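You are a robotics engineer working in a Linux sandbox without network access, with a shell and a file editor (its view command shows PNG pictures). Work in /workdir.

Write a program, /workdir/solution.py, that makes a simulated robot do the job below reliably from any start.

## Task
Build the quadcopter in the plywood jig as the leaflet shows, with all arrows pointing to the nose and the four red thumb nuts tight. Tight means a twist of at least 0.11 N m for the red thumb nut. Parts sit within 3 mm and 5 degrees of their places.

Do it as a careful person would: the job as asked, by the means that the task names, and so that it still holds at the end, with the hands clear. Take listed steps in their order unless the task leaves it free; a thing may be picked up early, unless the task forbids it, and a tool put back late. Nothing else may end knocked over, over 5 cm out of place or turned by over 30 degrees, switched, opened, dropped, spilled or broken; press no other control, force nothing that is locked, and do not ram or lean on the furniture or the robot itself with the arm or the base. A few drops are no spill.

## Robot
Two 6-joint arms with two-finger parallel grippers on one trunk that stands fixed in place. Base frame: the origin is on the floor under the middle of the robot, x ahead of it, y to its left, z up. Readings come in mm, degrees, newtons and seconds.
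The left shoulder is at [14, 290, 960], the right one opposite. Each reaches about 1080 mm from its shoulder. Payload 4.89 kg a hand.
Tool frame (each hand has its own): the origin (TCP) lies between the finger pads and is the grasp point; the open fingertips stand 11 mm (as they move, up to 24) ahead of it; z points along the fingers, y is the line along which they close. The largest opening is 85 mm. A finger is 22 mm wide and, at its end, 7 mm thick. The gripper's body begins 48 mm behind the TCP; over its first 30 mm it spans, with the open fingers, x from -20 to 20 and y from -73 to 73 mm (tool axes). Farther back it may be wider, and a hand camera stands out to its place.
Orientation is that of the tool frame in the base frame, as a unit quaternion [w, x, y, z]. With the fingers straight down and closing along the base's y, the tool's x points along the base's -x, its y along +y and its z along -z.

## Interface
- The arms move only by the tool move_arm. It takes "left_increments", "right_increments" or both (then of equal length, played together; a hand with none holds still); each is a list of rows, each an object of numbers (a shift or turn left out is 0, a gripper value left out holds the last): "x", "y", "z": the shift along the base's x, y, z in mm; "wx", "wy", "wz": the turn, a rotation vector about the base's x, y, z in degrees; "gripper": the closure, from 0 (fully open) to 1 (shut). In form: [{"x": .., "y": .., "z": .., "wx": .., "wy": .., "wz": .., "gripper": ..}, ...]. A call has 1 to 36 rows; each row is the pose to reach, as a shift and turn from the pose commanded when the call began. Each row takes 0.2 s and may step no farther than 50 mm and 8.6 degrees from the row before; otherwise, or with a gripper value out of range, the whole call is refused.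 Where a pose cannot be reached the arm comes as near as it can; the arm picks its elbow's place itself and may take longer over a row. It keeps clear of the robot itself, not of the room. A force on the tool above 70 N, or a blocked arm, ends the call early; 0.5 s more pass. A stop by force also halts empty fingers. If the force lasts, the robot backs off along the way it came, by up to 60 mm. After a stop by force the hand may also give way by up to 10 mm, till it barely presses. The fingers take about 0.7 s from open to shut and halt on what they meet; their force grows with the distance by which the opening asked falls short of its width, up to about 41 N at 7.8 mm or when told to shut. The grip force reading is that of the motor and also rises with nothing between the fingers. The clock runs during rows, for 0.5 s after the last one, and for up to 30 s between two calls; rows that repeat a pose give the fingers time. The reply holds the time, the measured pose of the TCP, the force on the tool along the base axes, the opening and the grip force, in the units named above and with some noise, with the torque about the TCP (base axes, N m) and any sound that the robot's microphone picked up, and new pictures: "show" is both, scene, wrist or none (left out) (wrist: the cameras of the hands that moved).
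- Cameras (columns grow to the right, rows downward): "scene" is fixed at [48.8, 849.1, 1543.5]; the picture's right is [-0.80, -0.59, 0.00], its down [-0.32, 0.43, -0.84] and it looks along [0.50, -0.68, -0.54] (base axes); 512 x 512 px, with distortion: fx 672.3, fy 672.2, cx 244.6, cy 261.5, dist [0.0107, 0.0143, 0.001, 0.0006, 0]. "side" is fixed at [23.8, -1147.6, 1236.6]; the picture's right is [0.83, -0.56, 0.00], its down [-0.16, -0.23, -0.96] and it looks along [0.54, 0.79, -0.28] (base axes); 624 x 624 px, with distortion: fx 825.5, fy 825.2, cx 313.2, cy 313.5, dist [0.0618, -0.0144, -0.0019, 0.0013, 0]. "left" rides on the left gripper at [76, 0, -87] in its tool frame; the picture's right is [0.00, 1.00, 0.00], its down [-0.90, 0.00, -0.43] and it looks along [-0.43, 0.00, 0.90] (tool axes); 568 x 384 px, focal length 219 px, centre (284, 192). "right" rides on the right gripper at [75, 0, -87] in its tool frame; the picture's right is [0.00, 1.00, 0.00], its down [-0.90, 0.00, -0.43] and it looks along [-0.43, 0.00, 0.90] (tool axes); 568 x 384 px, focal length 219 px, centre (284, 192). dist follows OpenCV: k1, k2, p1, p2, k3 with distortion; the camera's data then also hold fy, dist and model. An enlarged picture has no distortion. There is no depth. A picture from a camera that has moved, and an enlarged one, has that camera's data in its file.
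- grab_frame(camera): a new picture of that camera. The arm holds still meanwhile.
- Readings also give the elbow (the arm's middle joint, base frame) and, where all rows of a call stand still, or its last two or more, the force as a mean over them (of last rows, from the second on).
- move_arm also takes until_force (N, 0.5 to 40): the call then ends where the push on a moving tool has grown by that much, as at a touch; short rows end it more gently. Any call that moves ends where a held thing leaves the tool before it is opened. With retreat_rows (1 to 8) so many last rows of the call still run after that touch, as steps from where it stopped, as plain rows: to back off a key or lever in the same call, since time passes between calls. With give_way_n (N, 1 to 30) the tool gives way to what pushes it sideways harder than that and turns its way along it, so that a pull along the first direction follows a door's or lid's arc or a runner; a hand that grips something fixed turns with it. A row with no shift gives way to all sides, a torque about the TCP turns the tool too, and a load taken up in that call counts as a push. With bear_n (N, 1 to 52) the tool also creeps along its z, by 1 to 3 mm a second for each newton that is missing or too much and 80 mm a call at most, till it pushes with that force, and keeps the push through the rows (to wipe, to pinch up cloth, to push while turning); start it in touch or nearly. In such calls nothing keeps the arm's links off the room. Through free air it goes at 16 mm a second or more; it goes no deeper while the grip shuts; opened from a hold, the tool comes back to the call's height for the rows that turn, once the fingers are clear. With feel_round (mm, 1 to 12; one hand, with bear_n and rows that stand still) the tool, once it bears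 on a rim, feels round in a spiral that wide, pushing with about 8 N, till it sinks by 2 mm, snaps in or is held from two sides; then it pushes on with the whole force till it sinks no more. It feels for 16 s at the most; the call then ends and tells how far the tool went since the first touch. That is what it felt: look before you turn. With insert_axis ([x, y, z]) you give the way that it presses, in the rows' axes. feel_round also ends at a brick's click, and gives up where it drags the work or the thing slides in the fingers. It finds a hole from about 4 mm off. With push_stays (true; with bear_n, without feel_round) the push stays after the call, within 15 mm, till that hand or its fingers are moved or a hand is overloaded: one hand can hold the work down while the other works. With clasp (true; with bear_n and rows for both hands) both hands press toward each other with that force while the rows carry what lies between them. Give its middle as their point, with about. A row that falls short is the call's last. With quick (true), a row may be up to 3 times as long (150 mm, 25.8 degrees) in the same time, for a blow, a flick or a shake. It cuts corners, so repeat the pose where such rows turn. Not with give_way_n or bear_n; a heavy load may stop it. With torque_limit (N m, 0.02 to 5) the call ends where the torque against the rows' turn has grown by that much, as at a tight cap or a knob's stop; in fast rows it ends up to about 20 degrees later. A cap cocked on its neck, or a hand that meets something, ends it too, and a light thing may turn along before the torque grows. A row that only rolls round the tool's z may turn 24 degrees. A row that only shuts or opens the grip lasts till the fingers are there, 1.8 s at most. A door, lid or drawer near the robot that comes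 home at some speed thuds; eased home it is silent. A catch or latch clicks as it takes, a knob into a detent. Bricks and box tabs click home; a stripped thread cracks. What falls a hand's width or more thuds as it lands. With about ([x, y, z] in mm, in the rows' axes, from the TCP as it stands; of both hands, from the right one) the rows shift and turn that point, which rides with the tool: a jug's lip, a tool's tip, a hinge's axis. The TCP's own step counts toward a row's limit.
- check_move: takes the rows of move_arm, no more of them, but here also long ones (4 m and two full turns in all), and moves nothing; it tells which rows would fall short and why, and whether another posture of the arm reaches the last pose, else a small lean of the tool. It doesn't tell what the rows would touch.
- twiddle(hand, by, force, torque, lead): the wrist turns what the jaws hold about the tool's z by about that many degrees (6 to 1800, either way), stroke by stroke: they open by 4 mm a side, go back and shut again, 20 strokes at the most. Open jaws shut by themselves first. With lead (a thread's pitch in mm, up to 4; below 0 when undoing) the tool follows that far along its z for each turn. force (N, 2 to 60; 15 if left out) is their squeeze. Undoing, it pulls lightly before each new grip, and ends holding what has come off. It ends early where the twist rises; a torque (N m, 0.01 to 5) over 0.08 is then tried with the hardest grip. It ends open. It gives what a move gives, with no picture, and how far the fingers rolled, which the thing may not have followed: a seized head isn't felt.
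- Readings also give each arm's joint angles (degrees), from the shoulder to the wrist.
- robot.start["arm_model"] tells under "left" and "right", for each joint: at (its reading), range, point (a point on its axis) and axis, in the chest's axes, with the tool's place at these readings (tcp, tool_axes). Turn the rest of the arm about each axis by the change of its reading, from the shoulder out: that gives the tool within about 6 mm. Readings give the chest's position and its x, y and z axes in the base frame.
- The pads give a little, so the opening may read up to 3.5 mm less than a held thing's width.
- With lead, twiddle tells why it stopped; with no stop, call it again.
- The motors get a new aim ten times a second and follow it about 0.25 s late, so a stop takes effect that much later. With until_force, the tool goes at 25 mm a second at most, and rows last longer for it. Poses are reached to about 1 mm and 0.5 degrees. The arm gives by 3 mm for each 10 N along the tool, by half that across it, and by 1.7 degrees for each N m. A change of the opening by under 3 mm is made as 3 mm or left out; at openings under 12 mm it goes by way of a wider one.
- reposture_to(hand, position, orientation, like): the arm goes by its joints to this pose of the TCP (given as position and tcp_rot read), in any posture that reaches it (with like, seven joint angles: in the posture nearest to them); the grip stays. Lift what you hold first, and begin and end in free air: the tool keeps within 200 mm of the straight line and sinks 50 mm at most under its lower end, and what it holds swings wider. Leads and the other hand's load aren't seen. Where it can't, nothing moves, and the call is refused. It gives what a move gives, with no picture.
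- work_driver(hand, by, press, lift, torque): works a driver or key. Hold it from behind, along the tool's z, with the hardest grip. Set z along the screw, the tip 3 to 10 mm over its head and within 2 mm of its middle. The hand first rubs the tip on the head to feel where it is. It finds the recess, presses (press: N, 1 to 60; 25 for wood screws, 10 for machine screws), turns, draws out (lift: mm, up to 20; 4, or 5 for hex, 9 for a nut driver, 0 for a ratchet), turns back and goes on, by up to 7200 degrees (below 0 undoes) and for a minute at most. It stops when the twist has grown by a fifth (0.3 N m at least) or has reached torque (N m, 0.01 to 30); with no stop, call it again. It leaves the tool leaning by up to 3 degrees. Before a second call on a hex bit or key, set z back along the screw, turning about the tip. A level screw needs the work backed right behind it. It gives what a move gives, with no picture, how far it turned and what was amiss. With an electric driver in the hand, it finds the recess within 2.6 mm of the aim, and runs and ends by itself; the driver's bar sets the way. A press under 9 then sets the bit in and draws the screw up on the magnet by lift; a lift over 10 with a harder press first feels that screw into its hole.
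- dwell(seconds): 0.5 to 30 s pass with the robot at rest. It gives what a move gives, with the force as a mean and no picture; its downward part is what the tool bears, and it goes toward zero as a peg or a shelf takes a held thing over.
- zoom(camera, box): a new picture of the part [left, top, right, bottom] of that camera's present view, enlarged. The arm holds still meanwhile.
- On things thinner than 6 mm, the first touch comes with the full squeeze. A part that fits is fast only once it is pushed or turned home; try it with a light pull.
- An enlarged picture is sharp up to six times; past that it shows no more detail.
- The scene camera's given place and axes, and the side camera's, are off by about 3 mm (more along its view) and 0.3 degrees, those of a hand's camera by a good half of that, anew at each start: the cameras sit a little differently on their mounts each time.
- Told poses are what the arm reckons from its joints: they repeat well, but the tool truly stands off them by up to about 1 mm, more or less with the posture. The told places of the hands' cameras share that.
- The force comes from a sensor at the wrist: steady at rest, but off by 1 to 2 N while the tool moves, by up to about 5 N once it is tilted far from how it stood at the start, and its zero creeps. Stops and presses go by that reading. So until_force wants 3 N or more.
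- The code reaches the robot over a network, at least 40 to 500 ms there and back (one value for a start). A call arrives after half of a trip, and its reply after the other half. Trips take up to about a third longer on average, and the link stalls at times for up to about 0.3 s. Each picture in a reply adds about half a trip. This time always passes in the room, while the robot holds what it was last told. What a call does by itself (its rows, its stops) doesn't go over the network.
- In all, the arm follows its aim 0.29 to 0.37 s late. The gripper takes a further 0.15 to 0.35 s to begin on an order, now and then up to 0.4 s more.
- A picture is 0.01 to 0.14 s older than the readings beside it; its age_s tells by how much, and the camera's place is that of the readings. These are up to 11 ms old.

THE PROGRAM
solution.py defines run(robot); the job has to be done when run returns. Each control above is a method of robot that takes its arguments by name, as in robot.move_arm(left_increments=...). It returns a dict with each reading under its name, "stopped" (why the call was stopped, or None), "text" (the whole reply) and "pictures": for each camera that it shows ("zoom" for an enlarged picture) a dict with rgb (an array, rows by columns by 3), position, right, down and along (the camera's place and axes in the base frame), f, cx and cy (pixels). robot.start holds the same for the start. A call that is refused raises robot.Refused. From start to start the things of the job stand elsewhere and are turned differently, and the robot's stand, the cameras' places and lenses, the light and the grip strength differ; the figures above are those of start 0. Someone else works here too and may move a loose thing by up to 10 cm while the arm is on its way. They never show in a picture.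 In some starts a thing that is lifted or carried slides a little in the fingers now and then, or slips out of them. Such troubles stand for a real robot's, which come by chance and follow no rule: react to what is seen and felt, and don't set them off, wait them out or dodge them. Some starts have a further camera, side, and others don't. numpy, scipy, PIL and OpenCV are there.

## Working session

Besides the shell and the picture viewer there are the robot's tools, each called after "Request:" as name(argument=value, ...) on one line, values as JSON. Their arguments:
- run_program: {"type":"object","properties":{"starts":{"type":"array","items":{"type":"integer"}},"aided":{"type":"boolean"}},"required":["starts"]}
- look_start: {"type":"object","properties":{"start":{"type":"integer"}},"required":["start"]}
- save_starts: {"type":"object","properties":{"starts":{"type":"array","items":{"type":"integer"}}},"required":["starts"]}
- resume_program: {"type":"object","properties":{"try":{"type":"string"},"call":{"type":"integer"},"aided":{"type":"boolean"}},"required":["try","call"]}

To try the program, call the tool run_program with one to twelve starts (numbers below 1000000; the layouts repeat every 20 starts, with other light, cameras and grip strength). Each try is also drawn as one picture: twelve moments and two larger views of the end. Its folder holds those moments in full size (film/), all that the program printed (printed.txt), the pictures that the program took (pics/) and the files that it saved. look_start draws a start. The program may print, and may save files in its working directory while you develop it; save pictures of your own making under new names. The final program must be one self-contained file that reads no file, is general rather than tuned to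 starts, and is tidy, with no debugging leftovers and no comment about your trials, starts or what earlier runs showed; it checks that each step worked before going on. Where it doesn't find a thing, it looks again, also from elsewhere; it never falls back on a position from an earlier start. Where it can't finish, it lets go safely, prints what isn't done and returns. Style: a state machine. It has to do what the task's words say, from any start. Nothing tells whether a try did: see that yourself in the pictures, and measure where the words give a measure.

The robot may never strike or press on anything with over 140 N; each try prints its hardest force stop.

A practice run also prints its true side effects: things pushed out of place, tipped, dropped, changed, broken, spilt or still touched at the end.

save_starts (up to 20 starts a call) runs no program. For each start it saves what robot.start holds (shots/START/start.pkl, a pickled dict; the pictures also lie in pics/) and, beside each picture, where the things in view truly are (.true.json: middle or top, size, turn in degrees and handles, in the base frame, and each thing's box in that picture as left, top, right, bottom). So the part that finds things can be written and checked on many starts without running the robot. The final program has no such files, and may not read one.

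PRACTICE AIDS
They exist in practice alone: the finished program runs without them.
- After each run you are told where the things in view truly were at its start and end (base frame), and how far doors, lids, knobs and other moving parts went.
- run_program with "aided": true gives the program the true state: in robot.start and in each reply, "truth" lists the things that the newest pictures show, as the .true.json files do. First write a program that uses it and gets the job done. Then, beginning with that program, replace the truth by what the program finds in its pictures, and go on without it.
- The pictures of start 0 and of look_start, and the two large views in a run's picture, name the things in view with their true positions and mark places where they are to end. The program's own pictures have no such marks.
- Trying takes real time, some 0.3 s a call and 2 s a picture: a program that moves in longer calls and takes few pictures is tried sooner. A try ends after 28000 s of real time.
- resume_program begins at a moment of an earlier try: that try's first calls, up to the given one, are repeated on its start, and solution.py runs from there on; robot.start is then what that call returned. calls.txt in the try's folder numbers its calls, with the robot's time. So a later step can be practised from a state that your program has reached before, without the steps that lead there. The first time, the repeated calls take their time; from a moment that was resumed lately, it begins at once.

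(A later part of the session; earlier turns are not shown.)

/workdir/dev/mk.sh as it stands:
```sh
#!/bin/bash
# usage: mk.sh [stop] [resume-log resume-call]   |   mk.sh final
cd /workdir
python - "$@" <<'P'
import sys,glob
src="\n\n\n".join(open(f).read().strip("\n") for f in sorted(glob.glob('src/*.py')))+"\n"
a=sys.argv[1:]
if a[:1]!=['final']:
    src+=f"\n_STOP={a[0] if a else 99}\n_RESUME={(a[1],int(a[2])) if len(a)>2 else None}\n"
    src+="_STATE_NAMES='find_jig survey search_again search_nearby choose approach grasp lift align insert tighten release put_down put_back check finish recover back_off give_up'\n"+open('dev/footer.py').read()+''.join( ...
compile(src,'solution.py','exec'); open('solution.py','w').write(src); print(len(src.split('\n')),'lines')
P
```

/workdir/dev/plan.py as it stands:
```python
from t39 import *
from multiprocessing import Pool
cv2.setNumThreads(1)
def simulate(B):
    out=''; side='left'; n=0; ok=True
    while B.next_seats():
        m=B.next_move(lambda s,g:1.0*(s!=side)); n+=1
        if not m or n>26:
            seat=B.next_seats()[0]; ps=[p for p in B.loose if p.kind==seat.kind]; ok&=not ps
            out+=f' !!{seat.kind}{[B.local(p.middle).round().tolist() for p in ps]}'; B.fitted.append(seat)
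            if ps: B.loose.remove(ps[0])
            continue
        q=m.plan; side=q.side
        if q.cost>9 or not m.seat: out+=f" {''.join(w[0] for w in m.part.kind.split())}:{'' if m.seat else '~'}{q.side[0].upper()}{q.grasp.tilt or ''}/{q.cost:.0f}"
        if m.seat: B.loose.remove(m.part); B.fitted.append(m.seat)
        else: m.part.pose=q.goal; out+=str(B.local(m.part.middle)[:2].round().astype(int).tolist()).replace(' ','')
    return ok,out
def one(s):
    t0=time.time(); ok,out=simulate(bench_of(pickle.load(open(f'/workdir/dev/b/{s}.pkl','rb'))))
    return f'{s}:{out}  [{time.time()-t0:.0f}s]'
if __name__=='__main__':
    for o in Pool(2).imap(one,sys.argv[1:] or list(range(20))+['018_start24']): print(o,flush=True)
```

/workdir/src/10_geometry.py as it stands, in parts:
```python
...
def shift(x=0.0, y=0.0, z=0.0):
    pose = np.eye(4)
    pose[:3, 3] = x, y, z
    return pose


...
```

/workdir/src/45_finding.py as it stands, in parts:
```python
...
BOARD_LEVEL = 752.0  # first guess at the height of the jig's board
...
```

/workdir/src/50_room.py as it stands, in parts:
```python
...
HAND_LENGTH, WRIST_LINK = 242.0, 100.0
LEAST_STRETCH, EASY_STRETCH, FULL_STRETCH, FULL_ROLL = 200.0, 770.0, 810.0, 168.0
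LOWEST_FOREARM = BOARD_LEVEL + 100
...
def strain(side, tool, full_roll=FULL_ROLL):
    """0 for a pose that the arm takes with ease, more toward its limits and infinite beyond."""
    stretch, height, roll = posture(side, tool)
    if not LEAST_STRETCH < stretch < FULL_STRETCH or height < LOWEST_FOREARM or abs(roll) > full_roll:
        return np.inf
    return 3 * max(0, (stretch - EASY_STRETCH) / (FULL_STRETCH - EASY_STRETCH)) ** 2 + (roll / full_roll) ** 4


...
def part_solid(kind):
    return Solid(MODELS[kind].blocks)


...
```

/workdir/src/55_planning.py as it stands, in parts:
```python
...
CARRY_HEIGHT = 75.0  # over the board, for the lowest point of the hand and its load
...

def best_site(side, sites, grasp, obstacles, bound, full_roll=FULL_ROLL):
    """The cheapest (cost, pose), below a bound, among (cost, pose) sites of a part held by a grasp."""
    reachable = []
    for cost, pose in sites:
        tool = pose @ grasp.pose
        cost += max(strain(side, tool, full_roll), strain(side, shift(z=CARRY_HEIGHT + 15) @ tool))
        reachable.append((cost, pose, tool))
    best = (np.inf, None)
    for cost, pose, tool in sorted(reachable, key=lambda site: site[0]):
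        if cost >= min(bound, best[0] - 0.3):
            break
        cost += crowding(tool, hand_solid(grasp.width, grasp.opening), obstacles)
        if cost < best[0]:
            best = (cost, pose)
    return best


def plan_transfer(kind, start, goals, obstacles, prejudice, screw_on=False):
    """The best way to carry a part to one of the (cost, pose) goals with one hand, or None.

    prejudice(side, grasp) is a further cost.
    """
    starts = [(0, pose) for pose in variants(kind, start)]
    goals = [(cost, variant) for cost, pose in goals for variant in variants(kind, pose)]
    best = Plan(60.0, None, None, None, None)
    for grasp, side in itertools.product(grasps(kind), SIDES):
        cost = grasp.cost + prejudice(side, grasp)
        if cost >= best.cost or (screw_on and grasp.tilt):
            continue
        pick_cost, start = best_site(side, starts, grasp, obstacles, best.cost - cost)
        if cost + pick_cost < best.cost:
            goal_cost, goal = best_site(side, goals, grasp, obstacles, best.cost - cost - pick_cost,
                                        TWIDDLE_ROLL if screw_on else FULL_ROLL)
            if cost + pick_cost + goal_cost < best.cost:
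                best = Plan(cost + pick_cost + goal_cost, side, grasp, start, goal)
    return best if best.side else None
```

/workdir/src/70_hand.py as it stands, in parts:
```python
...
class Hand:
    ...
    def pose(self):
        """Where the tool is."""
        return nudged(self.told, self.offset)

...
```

```bash
cd /workdir && python - <<'E'
p='src/50_room.py'; s=open(p).read()
s=s.replace("200.0, 770.0, 810.0, 168.0","200.0, 770.0, 815.5, 168.0")
s=s.replace('''    return 3 * max(0, (stretch - EASY_STRETCH) / (FULL_STRETCH - EASY_STRETCH)) ** 2 + (roll / full_roll) ** 4''','''    reaching = max(0, (stretch - EASY_STRETCH) / (FULL_STRETCH - EASY_STRETCH))
    return 4 * reaching ** 2 + 8 * reaching ** 12 + (roll / full_roll) ** 4''')
open(p,'w').write(s)
p='src/55_planning.py'; s=open(p).read()
s=s.replace('''def best_site(side, sites, grasp,''','''def best_site(kind, side, sites, grasp,''')
s=s.replace('''        cost += max(strain(side, tool, full_roll), strain(side, shift(z=CARRY_HEIGHT + 15) @ tool))
''','''        lift = BOARD_LEVEL + CARRY_HEIGHT + 7 - pose[2, 3] - part_solid(kind).low[2]
        cost += max(strain(side, tool, full_roll), strain(side, shift(z=lift) @ tool))
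''')
s=s.replace("best_site(side, starts,","best_site(kind, side, starts,").replace('''best_site(side, goals, grasp, obstacles, best.cost - cost - pick_cost,
                                        TWIDDLE''','''best_site(kind, side, goals, grasp, obstacles, best.cost - cost - pick_cost,
                                        TWIDDLE''')
s=s.replace("pick_cost, start = best_site","pick_cost, pick = best_site").replace("side, grasp, start, goal)\n    return best if","side, grasp, pick, goal)\n    return best if")
open(p,'w').write(s)
E
cd dev; python reg.py 7 | head -3; python plan.py; cd ..; EXP=torque dev/mk.sh
```

```text
7 cpu 16 miss {} min thumb nut:0.37 spacer:0.79 thumb nut:0.81
     OFF thumb nut 0.37 [576.6  44. ] [834. 548. 741.]  | false spacer:0.48 spacer:0.48 spacer:0.44
0: sc:L-10/10  [15s]
1: sc:L10/10 vt:~R/3[-15,90]  [26s]
2: sc:L10/10 fc:L-10/11  [23s]
3: sc:L-10/10 vt:~R/2[-15,90]  [18s]
4: sc:R10/12  [26s]
5: sc:L-10/10  [16s]
6: ba:L30/9 sc:L10/10  [18s]
7: sc:L10/11 fc:L10/11 vt:~R/4[-15,90] tn:~R-40/17[15,90]  [30s]
8: !!speed controller[]  [15s]
9: sc:~R30/16[-15,-90] sc:L10/11 fc:~R-30/20[-15,90] vt:R-10/10 s:R-30/9  [25s]
10: sc:L10/10 vt:R-10/10  [18s]
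11: sc:L-10/10 fc:~R-20/12[-15,90]  [19s]
12: ba:L20/13 sc:R/12 vt:R-10/10 tn:~R-47/19[105,-30]  [22s]
13: sc:L-10/10 fc:R-20/20 vt:R-10/10  [19s]
14: sc:L-10/10 vt:R-10/10  [19s]
15: sc:L10/10  [19s]
16: ba:L10/9 sc:L-10/11 vt:R10/10  [19s]
17: sc:L-10/10 vt:R-10/9  [20s]
18: sc:L-10/10 vt:R-10/10  [22s]
19: sc:L-20/13 fc:L-10/10 vt:~R/3[-15,90] vt:L/11 tn:~R/3[15,90] tn:~R-30/14[15,90]  [29s]
018_start24: sc:R10/12  [29s]
1835 lines
```

Request:
run_program(starts=[20,23,24,26,27,29,31,32,35,37], aided=true)

```text
start 20: the program ran to its end; ended at 627 s after 331 calls; force stops 0; side effects: none; picture: runs/019_start20/film.png
truly, at the start (base frame, mm): stud plate middle [845.0, -192.0, 774.0], turned -151.0 degrees; orange motor arm middle [700.0, 227.0, 771.0], turned -88.0 degrees; orange motor arm middle [667.0, 59.0, 767.0], turned 172.0 degrees; blue motor arm middle [633.0, 241.0, 761.0], turned -104.0 degrees; blue motor arm middle [894.0, 227.0, 771.0], turned -92.0 degrees; battery deck middle [875.0, -373.0, 756.0], turned -88.0 degrees; speed controller middle [691.0, -236.0, 745.0], turned -89.0 degrees; flight controller middle [721.0, -306.0, 744.0], turned 162.0 degrees; camera pod middle [624.0, -204.0, 752.0], turned -12.0 degrees; video transmitter middle [644.0, -318.0, 756.0], turned -90.0 degrees; frame spacer middle [718.0, -410.0, 755.0], turned 69.0 degrees; frame spacer middle [645.0, -369.0, 755.0], turned -53.0 degrees; frame spacer middle [759.0, -406.0, 755.0], turned -166.0 degrees; frame spacer middle [603.0, -368.0, 755.0], turned -63.0 degrees; red thumb nut middle [611.0, -57.0, 746.0], turned -90.0 degrees; red thumb nut middle [623.0, -261.0, 746.0], turned -68.0 degrees
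truly, at the end (base frame, mm): stud plate middle [785.0, -20.0, 784.0], turned -90.0 degrees; orange motor arm middle [721.0, -84.0, 778.0], turned -135.0 degrees; orange motor arm middle [722.0, 44.0, 778.0], turned 135.0 degrees; blue motor arm middle [849.0, -85.0, 778.0], turned -45.0 degrees; blue motor arm middle [850.0, 44.0, 778.0], turned 45.0 degrees; battery deck middle [859.0, -390.0, 753.0], turned -87.0 degrees; speed controller middle [791.0, -20.0, 775.0], turned -90.0 degrees; flight controller middle [786.0, -20.0, 785.0], turned -90.0 degrees; camera pod middle [717.0, -20.0, 775.0], turned -90.0 degrees; video transmitter middle [864.0, -21.0, 779.0], turned -90.0 degrees; frame spacer middle [818.0, -52.0, 784.0], turned 39.0 degrees; frame spacer middle [754.0, 11.0, 784.0], turned -83.0 degrees; frame spacer middle [818.0, 12.0, 784.0], turned -112.0 degrees; frame spacer middle [754.0, -52.0, 784.0], turned -3.0 degrees; red thumb nut middle [611.0, -57.0, 746.0], turned -90.0 degrees; red thumb nut middle [623.0, -261.0, 746.0], turned -68.0 degrees
Stopped because the battery deck cannot be taken.  Not fitted: 1 x battery deck, 4 x thumb nut

start 23: the program ran to its end; ended at 1608 s after 430 calls; force stops 0; side effects: none; picture: runs/019_start23/film.png
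truly, at the start (base frame, mm): stud plate middle [782.0, -26.0, 776.0], turned -33.0 degrees; orange motor arm middle [659.0, 386.0, 764.0], turned -45.0 degrees; orange motor arm middle [829.0, 377.0, 771.0], turned -91.0 degrees; blue motor arm middle [765.0, 377.0, 771.0], turned -89.0 degrees; blue motor arm middle [894.0, 377.0, 771.0], turned -92.0 degrees; battery deck middle [863.0, -203.0, 756.0], turned -90.0 degrees; speed controller middle [740.0, -52.0, 745.0], turned -90.0 degrees; flight controller middle [628.0, 176.0, 744.0], turned 0.0 degrees; camera pod middle [665.0, -275.0, 752.0], turned 139.0 degrees; video transmitter middle [741.0, -258.0, 756.0], turned -90.0 degrees; frame spacer middle [607.0, 14.0, 755.0], turned 86.0 degrees; frame spacer middle [627.0, 124.0, 755.0], turned -119.0 degrees; frame spacer middle [616.0, -130.0, 755.0], turned 165.0 degrees; frame spacer middle [603.0, -35.0, 755.0], turned -114.0 degrees; red thumb nut middle [603.0, -182.0, 746.0], turned -10.0 degrees; red thumb nut middle [828.0, -288.0, 746.0], turned -128.0 degrees
truly, at the end (base frame, mm): stud plate middle [785.0, 130.0, 784.0], turned -90.0 degrees; orange motor arm middle [721.0, 194.0, 778.0], turned 135.0 degrees; orange motor arm middle [721.0, 66.0, 778.0], turned -135.0 degrees; blue motor arm middle [849.0, 66.0, 778.0], turned -45.0 degrees; blue motor arm middle [850.0, 193.0, 778.0], turned 44.0 degrees; battery deck middle [785.0, 130.0, 801.0], turned -90.0 degrees; speed controller middle [791.0, 130.0, 774.0], turned -91.0 degrees; flight controller middle [785.0, 130.0, 784.0], turned -91.0 degrees; camera pod middle [717.0, 130.0, 775.0], turned -90.0 degrees; video transmitter middle [864.0, 130.0, 779.0], turned -90.0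 degrees; frame spacer middle [754.0, 162.0, 784.0], turned 69.0 degrees; frame spacer middle [817.0, 98.0, 784.0], turned -156.0 degrees; frame spacer middle [753.0, 99.0, 784.0], turned -111.0 degrees; frame spacer middle [818.0, 162.0, 784.0], turned -39.0 degrees; red thumb nut middle [818.0, 162.0, 807.0], turned -15.0 degrees; red thumb nut middle [753.0, 98.0, 807.0], turned -49.0 degrees
The quadcopter is built and its four thumb nuts are tight.

start 24: the program ran to its end; ended at 287 s after 161 calls; force stops 0; side effects: none; picture: runs/019_start24/film.png
truly, at the start (base frame, mm): stud plate middle [804.0, -197.0, 778.0], turned 46.0 degrees; orange motor arm middle [621.0, 303.0, 764.0], turned -63.0 degrees; orange motor arm middle [783.0, 252.0, 771.0], turned -95.0 degrees; blue motor arm middle [718.0, 256.0, 771.0], turned -93.0 degrees; blue motor arm middle [848.0, 248.0, 771.0], turned -96.0 degrees; battery deck middle [898.0, -343.0, 756.0], turned -83.0 degrees; speed controller middle [668.0, -320.0, 745.0], turned 105.0 degrees; flight controller middle [710.0, -200.0, 745.0], turned -109.0 degrees; camera pod middle [658.0, -453.0, 752.0], turned 91.0 degrees; video transmitter middle [737.0, -406.0, 756.0], turned -125.0 degrees; frame spacer middle [621.0, -14.0, 755.0], turned 61.0 degrees; frame spacer middle [618.0, 87.0, 755.0], turned 26.0 degrees; frame spacer middle [613.0, -321.0, 755.0], turned 109.0 degrees; frame spacer middle [646.0, -127.0, 755.0], turned 41.0 degrees; red thumb nut middle [773.0, -331.0, 746.0], turned 162.0 degrees; red thumb nut middle [635.0, -181.0, 746.0], turned -178.0 degrees
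truly, at the end (base frame, mm): stud plate middle [785.0, -20.0, 784.0], turned -90.0 degrees; orange motor arm middle [621.0, 303.0, 764.0], turned -63.0 degrees; orange motor arm middle [721.0, -85.0, 778.0], turned -135.0 degrees; blue motor arm middle [718.0, 256.0, 771.0], turned -93.0 degrees; blue motor arm middle [848.0, 248.0, 771.0], turned -96.0 degrees; battery deck middle [898.0, -343.0, 756.0], turned -83.0 degrees; speed controller middle [668.0, -320.0, 745.0], turned 105.0 degrees; flight controller middle [710.0, -200.0, 745.0], turned -109.0 degrees; camera pod middle [658.0, -453.0, 752.0], turned 91.0 degrees; video transmitter middle [737.0, -406.0, 756.0], turned -125.0 degrees; frame spacer middle [621.0, -14.0, 755.0], turned 61.0 degrees; frame spacer middle [618.0, 87.0, 755.0], turned 26.0 degrees; frame spacer middle [613.0, -321.0, 755.0], turned 109.0 degrees; frame spacer middle [646.0, -127.0, 755.0], turned 41.0 degrees; red thumb nut middle [773.0, -331.0, 746.0], turned 162.0 degrees; red thumb nut middle [635.0, -181.0, 746.0], turned -178.0 degrees
Stopped because the blue arm could not be fitted.  Not fitted: 2 x blue arm, 1 x orange arm, 1 x speed controller, 1 x flight controller, 1 x video transmitter, 1 x camera pod, 4 x spacer, 1 x battery deck, 4 x thumb nut

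start 26: the program ran to its end; ended at 1779 s after 458 calls; force stops 0; side effects: none; picture: runs/019_start26/film.png
truly, at the start (base frame, mm): stud plate middle [659.0, -60.0, 778.0], turned 48.0 degrees; orange motor arm middle [865.0, 438.0, 771.0], turned -141.0 degrees; orange motor arm middle [923.0, 316.0, 771.0], turned -136.0 degrees; blue motor arm middle [696.0, 388.0, 761.0], turned 37.0 degrees; blue motor arm middle [969.0, 270.0, 771.0], turned -137.0 degrees; battery deck middle [541.0, -109.0, 756.0], turned -137.0 degrees; speed controller middle [556.0, 89.0, 745.0], turned -139.0 degrees; flight controller middle [460.0, 128.0, 745.0], turned -88.0 degrees; camera pod middle [591.0, -270.0, 752.0], turned -36.0 degrees; video transmitter middle [333.0, 9.0, 756.0], turned 96.0 degrees; frame spacer middle [422.0, 2.0, 755.0], turned 146.0 degrees; frame spacer middle [524.0, 135.0, 755.0], turned -134.0 degrees; frame spacer middle [491.0, 183.0, 755.0], turned 21.0 degrees; frame spacer middle [472.0, -21.0, 755.0], turned -14.0 degrees; red thumb nut middle [455.0, 60.0, 746.0], turned -125.0 degrees; red thumb nut middle [487.0, 20.0, 746.0], turned -136.0 degrees
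truly, at the end (base frame, mm): stud plate middle [718.0, 173.0, 784.0], turned -135.0 degrees; orange motor arm middle [719.0, 263.0, 778.0], turned 89.0 degrees; orange motor arm middle [627.0, 173.0, 778.0], turned -180.0 degrees; blue motor arm middle [717.0, 82.0, 778.0], turned -90.0 degrees; blue motor arm middle [808.0, 172.0, 778.0], turned -1.0 degrees; battery deck middle [718.0, 173.0, 801.0], turned -136.0 degrees; speed controller middle [722.0, 169.0, 774.0], turned -135.0 degrees; flight controller middle [718.0, 173.0, 784.0], turned -135.0 degrees; camera pod middle [670.0, 222.0, 775.0], turned -135.0 degrees; video transmitter middle [773.0, 117.0, 779.0], turned -136.0 degrees; frame spacer middle [672.0, 173.0, 784.0], turned 158.0 degrees; frame spacer middle [718.0, 218.0, 784.0], turned 135.0 degrees; frame spacer middle [763.0, 173.0, 784.0], turned 34.0 degrees; frame spacer middle [717.0, 127.0, 784.0], turned -70.0 degrees; red thumb nut middle [763.0, 173.0, 807.0], turned -76.0 degrees; red thumb nut middle [718.0, 218.0, 807.0], turned -85.0 degrees
Stopped because a thumb nut does not go tight.  Not fitted: 1 x thumb nut

start 27: the program ran to its end; ended at 1712 s after 450 calls; force stops 0; side effects: none; picture: runs/019_start27/film.png
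truly, at the start (base frame, mm): stud plate middle [884.0, 67.0, 776.0], turned -92.0 degrees; orange motor arm middle [736.0, 388.0, 771.0], turned -87.0 degrees; orange motor arm middle [865.0, 391.0, 771.0], turned -90.0 degrees; blue motor arm middle [801.0, 389.0, 771.0], turned -88.0 degrees; blue motor arm middle [931.0, 392.0, 771.0], turned -91.0 degrees; battery deck middle [913.0, -203.0, 756.0], turned -90.0 degrees; speed controller middle [712.0, -204.0, 745.0], turned 98.0 degrees; flight controller middle [682.0, -269.0, 744.0], turned 1.0 degrees; camera pod middle [662.0, 51.0, 752.0], turned -64.0 degrees; video transmitter middle [800.0, -282.0, 756.0], turned -90.0 degrees; frame spacer middle [781.0, -52.0, 755.0], turned 62.0 degrees; frame spacer middle [806.0, -133.0, 755.0], turned 119.0 degrees; frame spacer middle [897.0, -276.0, 755.0], turned 1.0 degrees; frame spacer middle [682.0, -47.0, 755.0], turned -152.0 degrees; red thumb nut middle [693.0, -11.0, 746.0], turned 134.0 degrees; red thumb nut middle [711.0, -137.0, 746.0], turned 164.0 degrees
truly, at the end (base frame, mm): stud plate middle [835.0, 130.0, 784.0], turned -90.0 degrees; orange motor arm middle [771.0, 65.0, 778.0], turned -134.0 degrees; orange motor arm middle [770.0, 193.0, 778.0], turned 135.0 degrees; blue motor arm middle [898.0, 194.0, 778.0], turned 45.0 degrees; blue motor arm middle [899.0, 66.0, 778.0], turned -44.0 degrees; battery deck middle [835.0, 130.0, 801.0], turned -90.0 degrees; speed controller middle [840.0, 130.0, 774.0], turned -90.0 degrees; flight controller middle [835.0, 130.0, 784.0], turned -90.0 degrees; camera pod middle [766.0, 130.0, 775.0], turned -90.0 degrees; video transmitter middle [914.0, 130.0, 779.0], turned -90.0 degrees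; frame spacer middle [867.0, 162.0, 784.0], turned 161.0 degrees; frame spacer middle [802.0, 98.0, 784.0], turned 38.0 degrees; frame spacer middle [803.0, 162.0, 784.0], turned 1.0 degrees; frame spacer middle [867.0, 98.0, 784.0], turned -168.0 degrees; red thumb nut middle [802.0, 162.0, 807.0], turned 46.0 degrees; red thumb nut middle [866.0, 162.0, 807.0], turned 122.0 degrees
The quadcopter is built and its four thumb nuts are tight.

start 29: the program ran to its end; ended at 466 s after 231 calls; force stops 0; side effects: none; picture: runs/019_start29/film.png
truly, at the start (base frame, mm): stud plate middle [800.0, -92.0, 778.0], turned -152.0 degrees; orange motor arm middle [633.0, 335.0, 761.0], turned -75.0 degrees; orange motor arm middle [844.0, 301.0, 767.0], turned -90.0 degrees; blue motor arm middle [755.0, 352.0, 771.0], turned 83.0 degrees; blue motor arm middle [894.0, 327.0, 771.0], turned -92.0 degrees; battery deck middle [863.0, -253.0, 756.0], turned -90.0 degrees; speed controller middle [674.0, -95.0, 745.0], turned -112.0 degrees; flight controller middle [1026.0, -116.0, 745.0], turned 141.0 degrees; camera pod middle [681.0, -188.0, 752.0], turned 151.0 degrees; video transmitter middle [649.0, -328.0, 756.0], turned -141.0 degrees; frame spacer middle [697.0, -240.0, 755.0], turned -31.0 degrees; frame spacer middle [618.0, -33.0, 755.0], turned -143.0 degrees; frame spacer middle [1043.0, -189.0, 755.0], turned -57.0 degrees; frame spacer middle [636.0, -191.0, 755.0], turned 167.0 degrees; red thumb nut middle [633.0, 177.0, 746.0], turned -89.0 degrees; red thumb nut middle [618.0, 94.0, 746.0], turned -86.0 degrees
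truly, at the end (base frame, mm): stud plate middle [785.0, 80.0, 784.0], turned -90.0 degrees; orange motor arm middle [721.0, 16.0, 778.0], turned -135.0 degrees; orange motor arm middle [721.0, 144.0, 778.0], turned 135.0 degrees; blue motor arm middle [849.0, 144.0, 778.0], turned 45.0 degrees; blue motor arm middle [849.0, 16.0, 778.0], turned -45.0 degrees; battery deck middle [863.0, -253.0, 756.0], turned -90.0 degrees; speed controller middle [790.0, 80.0, 775.0], turned -90.0 degrees; flight controller middle [785.0, 80.0, 785.0], turned -90.0 degrees; camera pod middle [717.0, 80.0, 775.0], turned -90.0 degrees; video transmitter middle [650.0, -327.0, 756.0], turned -142.0 degrees; frame spacer middle [697.0, -240.0, 755.0], turned -31.0 degrees; frame spacer middle [618.0, -33.0, 755.0], turned -143.0 degrees; frame spacer middle [1043.0, -189.0, 755.0], turned -57.0 degrees; frame spacer middle [636.0, -191.0, 755.0], turned 167.0 degrees; red thumb nut middle [633.0, 177.0, 746.0], turned -89.0 degrees; red thumb nut middle [618.0, 94.0, 746.0], turned -86.0 degrees
Stopped because the arm is blocked.  Not fitted: 1 x video transmitter, 4 x spacer, 1 x battery deck, 4 x thumb nut

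start 31: the program ran to its end; ended at 1539 s after 416 calls; force stops 0; side effects: none; picture: runs/019_start31/film.png
truly, at the start (base frame, mm): stud plate middle [789.0, -29.0, 778.0], turned -111.0 degrees; orange motor arm middle [700.0, 327.0, 769.0], turned 82.0 degrees; orange motor arm middle [829.0, 377.0, 771.0], turned -91.0 degrees; blue motor arm middle [625.0, 412.0, 761.0], turned -94.0 degrees; blue motor arm middle [894.0, 377.0, 771.0], turned -92.0 degrees; battery deck middle [867.0, -202.0, 756.0], turned -90.0 degrees; speed controller middle [737.0, -67.0, 745.0], turned -91.0 degrees; flight controller middle [988.0, -160.0, 745.0], turned 92.0 degrees; camera pod middle [711.0, -140.0, 752.0], turned -151.0 degrees; video transmitter middle [624.0, -200.0, 756.0], turned 76.0 degrees; frame spacer middle [622.0, 111.0, 755.0], turned 26.0 degrees; frame spacer middle [678.0, -53.0, 755.0], turned 71.0 degrees; frame spacer middle [625.0, 77.0, 755.0], turned -125.0 degrees; frame spacer middle [636.0, -21.0, 755.0], turned -99.0 degrees; red thumb nut middle [622.0, 228.0, 746.0], turned 64.0 degrees; red thumb nut middle [733.0, -214.0, 746.0], turned -71.0 degrees
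truly, at the end (base frame, mm): stud plate middle [785.0, 130.0, 784.0], turned -90.0 degrees; orange motor arm middle [721.0, 194.0, 778.0], turned 135.0 degrees; orange motor arm middle [721.0, 66.0, 778.0], turned -135.0 degrees; blue motor arm middle [850.0, 194.0, 778.0], turned 45.0 degrees; blue motor arm middle [849.0, 66.0, 778.0], turned -44.0 degrees; battery deck middle [785.0, 130.0, 801.0], turned -90.0 degrees; speed controller middle [790.0, 130.0, 774.0], turned -90.0 degrees; flight controller middle [785.0, 130.0, 784.0], turned -90.0 degrees; camera pod middle [716.0, 131.0, 775.0], turned -91.0 degrees; video transmitter middle [863.0, 129.0, 779.0], turned -90.0 degrees; frame spacer middle [753.0, 98.0, 784.0], turned 86.0 degrees; frame spacer middle [817.0, 98.0, 784.0], turned 56.0 degrees; frame spacer middle [753.0, 162.0, 784.0], turned -115.0 degrees; frame spacer middle [817.0, 162.0, 784.0], turned -55.0 degrees; red thumb nut middle [817.0, 162.0, 807.0], turned 23.0 degrees; red thumb nut middle [753.0, 162.0, 807.0], turned 6.0 degrees
The quadcopter is built and its four thumb nuts are tight.

start 32: the program ran to its end; ended at 1991 s after 443 calls; force stops 0; side effects: none; picture: runs/019_start32/film.png
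truly, at the start (base frame, mm): stud plate middle [913.0, -237.0, 778.0], turned -90.0 degrees; orange motor arm middle [699.0, 101.0, 767.0], turned 101.0 degrees; orange motor arm middle [879.0, 227.0, 771.0], turned -91.0 degrees; blue motor arm middle [718.0, 318.0, 771.0], turned -78.0 degrees; blue motor arm middle [944.0, 227.0, 771.0], turned -92.0 degrees; battery deck middle [913.0, -353.0, 756.0], turned -90.0 degrees; speed controller middle [783.0, -193.0, 745.0], turned -89.0 degrees; flight controller middle [770.0, -369.0, 744.0], turned -44.0 degrees; camera pod middle [691.0, -241.0, 752.0], turned 165.0 degrees; video transmitter middle [813.0, -455.0, 756.0], turned 126.0 degrees; frame spacer middle [889.0, -167.0, 755.0], turned -88.0 degrees; frame spacer middle [655.0, -197.0, 755.0], turned -8.0 degrees; frame spacer middle [677.0, -20.0, 755.0], turned -134.0 degrees; frame spacer middle [674.0, -82.0, 755.0], turned -130.0 degrees; red thumb nut middle [700.0, -391.0, 746.0], turned 82.0 degrees; red thumb nut middle [1098.0, -217.0, 746.0], turned 172.0 degrees
truly, at the end (base frame, mm): stud plate middle [835.0, -20.0, 784.0], turned -90.0 degrees; orange motor arm middle [771.0, 45.0, 778.0], turned 135.0 degrees; orange motor arm middle [770.0, -84.0, 778.0], turned -135.0 degrees; blue motor arm middle [899.0, 44.0, 778.0], turned 45.0 degrees; blue motor arm middle [898.0, -85.0, 778.0], turned -46.0 degrees; battery deck middle [835.0, -20.0, 801.0], turned -91.0 degrees; speed controller middle [840.0, -20.0, 774.0], turned -91.0 degrees; flight controller middle [835.0, -20.0, 784.0], turned -91.0 degrees; camera pod middle [767.0, -20.0, 775.0], turned -90.0 degrees; video transmitter middle [914.0, -21.0, 779.0], turned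 -91.0 degrees; frame spacer middle [867.0, 12.0, 784.0], turned -126.0 degrees; frame spacer middle [803.0, 12.0, 784.0], turned -68.0 degrees; frame spacer middle [866.0, -52.0, 784.0], turned 157.0 degrees; frame spacer middle [802.0, -52.0, 784.0], turned -115.0 degrees; red thumb nut middle [803.0, -52.0, 807.0], turned 143.0 degrees; red thumb nut middle [867.0, 12.0, 807.0], turned -4.0 degrees
Stopped because a thumb nut does not go tight.  Not fitted: 1 x thumb nut

start 35: the program ran to its end; ended at 1338 s after 419 calls; force stops 0; side effects: none; picture: runs/019_start35/film.png
truly, at the start (base frame, mm): stud plate middle [649.0, -1.0, 774.0], turned 123.0 degrees; orange motor arm middle [778.0, 438.0, 767.0], turned -122.0 degrees; orange motor arm middle [913.0, 347.0, 771.0], turned -134.0 degrees; blue motor arm middle [869.0, 428.0, 771.0], turned 69.0 degrees; blue motor arm middle [960.0, 302.0, 771.0], turned -135.0 degrees; battery deck middle [537.0, -117.0, 756.0], turned -135.0 degrees; speed controller middle [556.0, 70.0, 745.0], turned -141.0 degrees; flight controller middle [504.0, 30.0, 745.0], turned -135.0 degrees; camera pod middle [454.0, -33.0, 752.0], turned -142.0 degrees; video transmitter middle [390.0, -52.0, 756.0], turned 45.0 degrees; frame spacer middle [511.0, 119.0, 755.0], turned 66.0 degrees; frame spacer middle [517.0, 230.0, 755.0], turned -23.0 degrees; frame spacer middle [705.0, -132.0, 755.0], turned -109.0 degrees; frame spacer middle [346.0, 3.0, 755.0], turned -16.0 degrees; red thumb nut middle [589.0, 255.0, 746.0], turned 60.0 degrees; red thumb nut middle [486.0, 169.0, 746.0], turned -61.0 degrees
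truly, at the end (base frame, mm): stud plate middle [718.0, 174.0, 784.0], turned -135.0 degrees; orange motor arm middle [627.0, 173.0, 778.0], turned -180.0 degrees; orange motor arm middle [717.0, 264.0, 778.0], turned 90.0 degrees; blue motor arm middle [808.0, 174.0, 778.0], turned 0.0 degrees; blue motor arm middle [718.0, 83.0, 778.0], turned -89.0 degrees; battery deck middle [717.0, 174.0, 801.0], turned -135.0 degrees; speed controller middle [721.0, 170.0, 774.0], turned -135.0 degrees; flight controller middle [718.0, 174.0, 784.0], turned -135.0 degrees; camera pod middle [669.0, 222.0, 775.0], turned -135.0 degrees; video transmitter middle [774.0, 119.0, 779.0], turned -134.0 degrees; frame spacer middle [718.0, 129.0, 784.0], turned -9.0 degrees; frame spacer middle [717.0, 219.0, 784.0], turned -113.0 degrees; frame spacer middle [763.0, 174.0, 784.0], turned -77.0 degrees; frame spacer middle [672.0, 173.0, 784.0], turned 23.0 degrees; red thumb nut middle [672.0, 173.0, 807.0], turned 111.0 degrees; red thumb nut middle [763.0, 174.0, 807.0], turned -63.0 degrees
The quadcopter is built and its four thumb nuts are tight.

start 37: the program ran to its end; ended at 1573 s after 404 calls; force stops 0; side effects: none; picture: runs/019_start37/film.png
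truly, at the start (base frame, mm): stud plate middle [852.0, -170.0, 777.0], turned 165.0 degrees; orange motor arm middle [684.0, 184.0, 769.0], turned 112.0 degrees; orange motor arm middle [829.0, 277.0, 771.0], turned -91.0 degrees; blue motor arm middle [765.0, 277.0, 771.0], turned -89.0 degrees; blue motor arm middle [902.0, 261.0, 771.0], turned -98.0 degrees; battery deck middle [882.0, -309.0, 756.0], turned -83.0 degrees; speed controller middle [681.0, -138.0, 745.0], turned -47.0 degrees; flight controller middle [637.0, -233.0, 744.0], turned 157.0 degrees; camera pod middle [730.0, -226.0, 752.0], turned -62.0 degrees; video transmitter middle [727.0, -364.0, 756.0], turned 12.0 degrees; frame spacer middle [922.0, 92.0, 755.0], turned 83.0 degrees; frame spacer middle [842.0, -395.0, 755.0], turned 146.0 degrees; frame spacer middle [724.0, -294.0, 755.0], turned 28.0 degrees; frame spacer middle [749.0, -161.0, 755.0], turned -117.0 degrees; red thumb nut middle [633.0, -355.0, 746.0], turned -151.0 degrees; red thumb nut middle [905.0, -394.0, 746.0], turned 152.0 degrees
truly, at the end (base frame, mm): stud plate middle [785.0, 30.0, 784.0], turned -90.0 degrees; orange motor arm middle [720.0, 93.0, 778.0], turned 136.0 degrees; orange motor arm middle [721.0, -34.0, 778.0], turned -135.0 degrees; blue motor arm middle [849.0, -34.0, 778.0], turned -45.0 degrees; blue motor arm middle [848.0, 95.0, 778.0], turned 46.0 degrees; battery deck middle [784.0, 30.0, 801.0], turned -90.0 degrees; speed controller middle [790.0, 30.0, 774.0], turned -89.0 degrees; flight controller middle [785.0, 30.0, 784.0], turned -89.0 degrees; camera pod middle [716.0, 29.0, 775.0], turned -90.0 degrees; video transmitter middle [863.0, 31.0, 779.0], turned -89.0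 degrees; frame spacer middle [817.0, 62.0, 784.0], turned 173.0 degrees; frame spacer middle [752.0, 62.0, 784.0], turned 110.0 degrees; frame spacer middle [817.0, -2.0, 784.0], turned -22.0 degrees; frame spacer middle [753.0, -2.0, 784.0], turned -87.0 degrees; red thumb nut middle [753.0, -2.0, 807.0], turned -102.0 degrees; red thumb nut middle [752.0, 62.0, 807.0], turned -125.0 degrees
The quadcopter is built and its four thumb nuts are tight.
```

```bash
cd /workdir; ls; ls runs | tail -20; wc -l src/*.py; cat dev/sum.sh dev/dbg.sh dev/mk.sh; grep -h EXP runs/019*/debug.txt; grep -l NOKEY runs/019*/debug.txt
```

```text
dev
pics
runs
shots
solution.py
src
start0
truth_list.py
v
018_start22
018_start23
018_start24
018_start25
018_start26
018_start27
018_start28
018_start29
018_start30
018_start31
019_start20
019_start23
019_start24
019_start26
019_start27
019_start29
019_start31
019_start32
019_start35
019_start37
   84 src/10_geometry.py
  117 src/20_shapes.py
  204 src/30_models.py
  138 src/40_vision.py
  185 src/45_finding.py
  134 src/50_room.py
   94 src/55_planning.py
  214 src/60_bench.py
  136 src/70_hand.py
  387 src/80_builder.py
 1693 total
#!/bin/bash
# what was unusual in the runs of a batch
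for d in /workdir/runs/$1*; do echo "--- $(basename $d)"; python3 - $d <<'P'
import sys,re
try: L=open(sys.argv[1]+'/debug.txt').read().split('\n')
except Exception: L=[]
kind=''; n=0; out=[]; mv=[]
for l in L:
    t=l[:10].replace(' ','/',0)
    if '] ==' in l: kind=l.split('== ')[1].split(' to')[0]; spot='spot' in l; out+=[f'{t} relay {l[13:120]}'] if spot else []
    elif 'MOVED' in l: mv.append(kind.split()[-1]+re.sub(r'\s+',' ',l.split('MOVED')[1]).replace('[ ','['))
    elif 'SHORT' in l:
        z=float(l.split('[')[2].split(']')[0].split()[2])
        if z>(6 if 'nut' in l else 2.2) or z<(3.3 if 'nut' in l else -1.5): out.append(f'{t} short {kind} {z}')
    elif re.search(r'\] (recover|search_|put_back|back_off|give_up|REFUSED|NOKEY|END|Traceback)|Error|bear_n|out of reach|heard|sound',l): out.append(f'{t} ({kind}) '+re.sub(r'\s+',' ',l[10:])[:230])
    elif 'stock' in l and 'missing {} weak []' not in l: out.append(re.sub(r'\s+',' ',l)[:200])
print('\n'.join(out)); 
if mv: print('  slides:',' '.join(mv))
P
done
#!/bin/bash
# condensed debug log of a run
grep -v -E "fit#.*approach v\[[0-9]+\] |\] (grasp|lift|align|insert|release|check)$" /workdir/runs/$1*/debug.txt | cut -c1-${2:-220} | sed 's/move_arm {.until_force.: /feel /; s/measure_//; s/  */ /g; s/\[ /[/g'
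#!/bin/bash
# usage: mk.sh [stop] [resume-log resume-call]   |   mk.sh final
cd /workdir
python - "$@" <<'P'
import sys,glob
src="\n\n\n".join(open(f).read().strip("\n") for f in sorted(glob.glob('src/*.py')))+"\n"
a=sys.argv[1:]
if a[:1]!=['final']:
    src+=f"\n_STOP={a[0] if a else 99}\n_RESUME={(a[1],int(a[2])) if len(a)>2 else None}\n"
    src+="_STATE_NAMES='find_jig survey search_again search_nearby choose approach grasp lift align insert tighten release put_down put_back check finish recover back_off give_up'\n"+open('dev/footer.py').read()+''.join(open(f'dev/exp_{e}.py').read() for e in __import__('os').environ.get('EXP','').split())
compile(src,'solution.py','exec'); open('solution.py','w').write(src); print(len(src.split('\n')),'lines')
P
[417 1444] EXP open 166.3 F [0.4, 0.2, 0.0] T [-0.01, 0.07, 0.01] 24.8 0.0
[418 1447] EXP shut 166.3 F [0.2, 0.5, 0.1] T [0.03, 0.0, 0.03] 15.5 0.0
[419 1449] EXP shut 166.3 F [0.1, 0.5, 0.0] T [0.05, 0.0, 0.03] 15.5 0.0
[420 1451] EXP   open 166.3 F [-0.1, 0.1, 0.0] T [0.0, -0.02, 0.01] 25.6 0.0
[421 1463] EXP twiddle 0.12 166.4 F [0.1, -0.3, 0.2] T [0.05, 0.02, 0.02] 24.8 0.2
[422 1475] EXP twiddle 0.17 165.5 F [0.2, -0.2, 0.3] T [0.04, 0.02, 0.01] 24.8 -0.8
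[423 1507] EXP twiddle 0.22 101.3 F [-0.3, -0.2, 0.1] T [0.03, -0.03, 0.01] 24.8 -65.0
[424 1538] EXP twiddle 0.3 62.5 F [0.2, 0.0, 0.1] T [0.0, 0.05, 0.01] 24.8 -103.8
[425 1570] EXP twiddle 0.4 63.2 F [0.0, 0.3, -0.2] T [-0.02, 0.01, 0.02] 24.8 -102.8
[426 1599] EXP twiddle 0.6 63.9 F [0.3, -0.2, -0.2] T [0.04, 0.05, 0.01] 24.8 -102.0
[437 1517] EXP open 167.3 F [-0.7, 0.1, 0.3] T [0.01, -0.09, 0.0] 24.8 0.0
[438 1520] EXP shut 167.3 F [-0.6, -0.9, 1.2] T [0.02, -0.04, 0.01] 16.0 -0.1
[439 1521] EXP shut 167.3 F [-1.0, -0.8, 1.1] T [0.04, -0.1, 0.02] 16.0 0.0
[440 1523] EXP   open 167.3 F [-1.2, -0.2, 0.0] T [0.05, -0.16, 0.0] 26.0 0.1
[441 1536] EXP twiddle 0.12 155.9 F [-1.5, -0.3, 0.2] T [0.06, -0.22, -0.01] 24.8 -11.4
[442 1548] EXP twiddle 0.17 151.3 F [-1.3, 0.4, 0.1] T [-0.04, -0.17, 0.0] 24.8 -15.9
[443 1592] EXP twiddle 0.22 151.0 F [-0.1, 0.4, 0.5] T [-0.03, 0.0, -0.01] 24.8 -16.1
[444 1634] EXP twiddle 0.3 167.8 F [-1.0, -0.3, 0.3] T [0.06, -0.13, 0.0] 24.8 0.8
[445 1675] EXP twiddle 0.4 164.5 F [-0.9, -0.1, 0.0] T [0.04, -0.14, -0.01] 24.8 -2.7
[446 1704] EXP twiddle 0.6 103.2 F [-0.6, 0.5, 1.1] T [-0.04, -0.09, 0.0] 24.8 -63.9
[403 1390] EXP open 166.3 F [-0.6, 0.4, -0.4] T [-0.11, -0.14, 0.02] 24.8 0.1
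[404 1393] EXP shut 166.3 F [-0.7, 0.4, 0.2] T [-0.1, -0.15, 0.01] 15.5 0.1
[405 1395] EXP shut 166.3 F [-0.6, 0.1, -0.1] T [-0.06, -0.14, 0.02] 15.5 0.1
[406 1397] EXP   open 166.3 F [-0.5, 0.5, -0.2] T [-0.12, -0.12, 0.02] 25.6 0.1
[407 1409] EXP twiddle 0.12 162.9 F [-1.1, 0.0, -0.3] T [-0.05, -0.21, 0.01] 24.8 -3.3
[408 1422] EXP twiddle 0.17 157.6 F [-1.0, 0.5, -0.1] T [-0.14, -0.2, 0.02] 24.8 -8.6
[409 1435] EXP twiddle 0.22 148.2 F [-0.1, -0.5, 0.0] T [0.02, -0.05, 0.01] 24.8 -18.0
[410 1469] EXP twiddle 0.3 149.3 F [-0.8, 0.4, -0.6] T [-0.1, -0.15, 0.03] 24.8 -17.0
[411 1502] EXP twiddle 0.4 149.9 F [-1.3, 0.1, -0.6] T [-0.06, -0.22, 0.0] 24.8 -16.5
[412 1531] EXP twiddle 0.6 135.3 F [-1.1, 0.0, -0.7] T [-0.08, -0.18, 0.01] 24.8 -30.9
[381 1254] EXP open 166.6 F [-0.4, -0.2, 0.5] T [-0.01, -0.02, 0.05] 24.8 -0.3
[382 1257] EXP shut 166.4 F [-1.2, -1.5, 0.5] T [0.0, -0.03, 0.03] 15.7 -0.3
[383 1259] EXP shut 166.4 F [-1.1, -1.2, 0.2] T [-0.04, 0.0, 0.03] 15.7 -0.3
[384 1260] EXP undo 0.05 166.8 F [-0.7, -0.6, 0.2] T [0.01, -0.05, 0.05] 15.7 0.0
[385 1261] EXP   rest 166.8 F [-0.5, -0.2, 0.2] T [0.01, -0.03, 0.05] 15.7 0.0
[386 1263] EXP   open 166.8 F [-0.3, 0.0, 0.1] T [-0.02, -0.01, 0.03] 25.6 0.0
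[387 1265] EXP   shut 166.8 F [-0.3, 0.1, 0.3] T [-0.02, -0.01, 0.04] 15.7 0.0
[388 1266] EXP undo 0.08 167.3 F [-0.8, 0.0, 0.2] T [-0.02, -0.06, 0.14] 15.7 0.4
[389 1268] EXP   rest 167.1 F [-0.9, -0.2, 0.3] T [-0.01, -0.06, 0.09] 15.7 0.3
[390 1270] EXP   open 167.1 F [-0.7, -0.3, 0.3] T [0.02, -0.08, 0.04] 25.6 0.3
[391 1272] EXP   shut 167.1 F [-0.8, -0.1, 0.4] T [0.01, -0.09, 0.04] 15.7 0.3
[392 1274] EXP undo 0.11 167.8 F [-1.0, 0.0, 0.4] T [-0.01, -0.1, 0.11] 15.7 0.9
[393 1275] EXP   rest 167.7 F [-1.0, 0.1, 0.5] T [-0.02, -0.07, 0.09] 15.7 0.8
[394 1277] EXP   open 167.7 F [-0.7, -0.1, 0.6] T [0.01, -0.09, 0.05] 25.6 0.8
[395 1280] EXP   shut 167.7 F [-0.6, -0.2, 0.6] T [0.01, -0.08, 0.03] 15.7 0.8
[396 1281] EXP undo 0.14 168.9 F [-0.4, -0.2, 0.3] T [-0.01, -0.03, 0.09] 15.7 2.0
[397 1283] EXP   rest 168.9 F [-0.5, -0.3, 0.4] T [0.03, -0.03, 0.06] 15.7 2.0
[398 1284] EXP   open 168.9 F [-0.5, 0.0, 0.1] T [-0.02, -0.04, 0.02] 25.6 1.9
[399 1287] EXP   shut 168.9 F [-0.3, -0.3, 0.3] T [0.0, -0.03, 0.01] 15.7 1.9
[400 1289] EXP undo 0.17 170.8 F [-0.4, 0.1, 0.4] T [-0.04, -0.04, 0.06] 15.7 3.9
[401 1291] EXP   rest 170.7 F [-0.4, -0.1, 0.4] T [-0.02, -0.04, 0.05] 15.7 3.9
[402 1293] EXP   open 170.7 F [-0.5, 0.0, 0.2] T [-0.03, -0.05, 0.02] 25.6 3.9
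[403 1295] EXP   shut 170.7 F [-0.6, 0.0, 0.3] T [-0.02, -0.07, 0.02] 15.7 3.9
[404 1303] EXP undo 0.2 -179.7 F [-0.2, 0.1, 0.1] T [-0.01, -0.05, -0.03] 15.7 13.5
[405 1305] EXP   rest -179.7 F [-0.2, 0.1, 0.1] T [-0.01, -0.07, 0.02] 15.7 13.6
[406 1306] EXP   open -179.7 F [0.0, -0.1, -0.1] T [0.01, -0.01, 0.03] 25.6 13.6
[407 1309] EXP   shut -179.7 F [0.1, -0.1, -0.1] T [0.01, -0.03, 0.04] 15.7 13.6
[408 1314] EXP undo 0.25 -169.6 F [-0.4, 0.0, 0.3] T [-0.01, -0.08, -0.03] 15.7 23.7
[409 1316] EXP   rest -169.6 F [-0.3, 0.0, 0.1] T [-0.01, -0.07, 0.0] 15.7 23.7
[410 1318] EXP   open -169.6 F [-0.5, -0.1, 0.0] T [0.0, -0.08, 0.02] 25.6 23.7
[411 1320] EXP   shut -169.6 F [-0.3, -0.2, 0.1] T [0.02, -0.04, 0.03] 15.7 23.7
[412 1325] EXP undo 0.3 -159.7 F [0.0, -0.1, 0.3] T [0.0, 0.0, 0.01] 15.7 33.5
[413 1326] EXP   rest -159.7 F [0.0, 0.0, 0.3] T [-0.01, 0.0, 0.04] 15.7 33.6
[414 1328] EXP   open -159.7 F [-0.1, 0.0, 0.1] T [-0.03, 0.0, 0.05] 25.6 33.6
[415 1330] EXP   shut -159.7 F [-0.2, -0.3, 0.4] T [0.04, -0.02, 0.05] 15.7 33.6
[391 1395] EXP open -155.8 F [0.8, -0.1, -0.4] T [0.04, 0.11, -0.01] 24.8 -0.2
[392 1397] EXP shut -155.8 F [1.6, -1.5, 0.2] T [0.0, 0.11, -0.02] 15.6 -0.1
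[393 1399] EXP shut -155.8 F [1.1, -1.4, -0.3] T [-0.02, 0.04, -0.02] 15.6 -0.1
[394 1401] EXP   open -155.8 F [0.3, -0.2, -0.7] T [0.06, 0.03, -0.02] 25.6 -0.3
[395 1414] EXP twiddle 0.12 -156.9 F [0.6, 0.1, -0.7] T [0.01, 0.08, -0.01] 24.8 0.8
[396 1426] EXP twiddle 0.17 -159.6 F [0.6, -0.2, -0.8] T [0.05, 0.06, -0.01] 24.8 3.5
[397 1477] EXP twiddle 0.22 -75.7 F [0.5, 0.0, -0.7] T [0.03, 0.05, -0.01] 24.8 -80.5
[398 1509] EXP twiddle 0.3 155.3 F [0.2, -0.8, -0.6] T [0.15, 0.01, 0.0] 24.8 48.5
[399 1537] EXP twiddle 0.4 -176.4 F [-0.2, -0.8, -1.0] T [0.16, -0.03, 0.0] 24.8 20.2
[400 1564] EXP twiddle 0.6 -147.8 F [0.3, -0.5, -0.1] T [0.09, 0.02, 0.0] 24.8 -8.4
```

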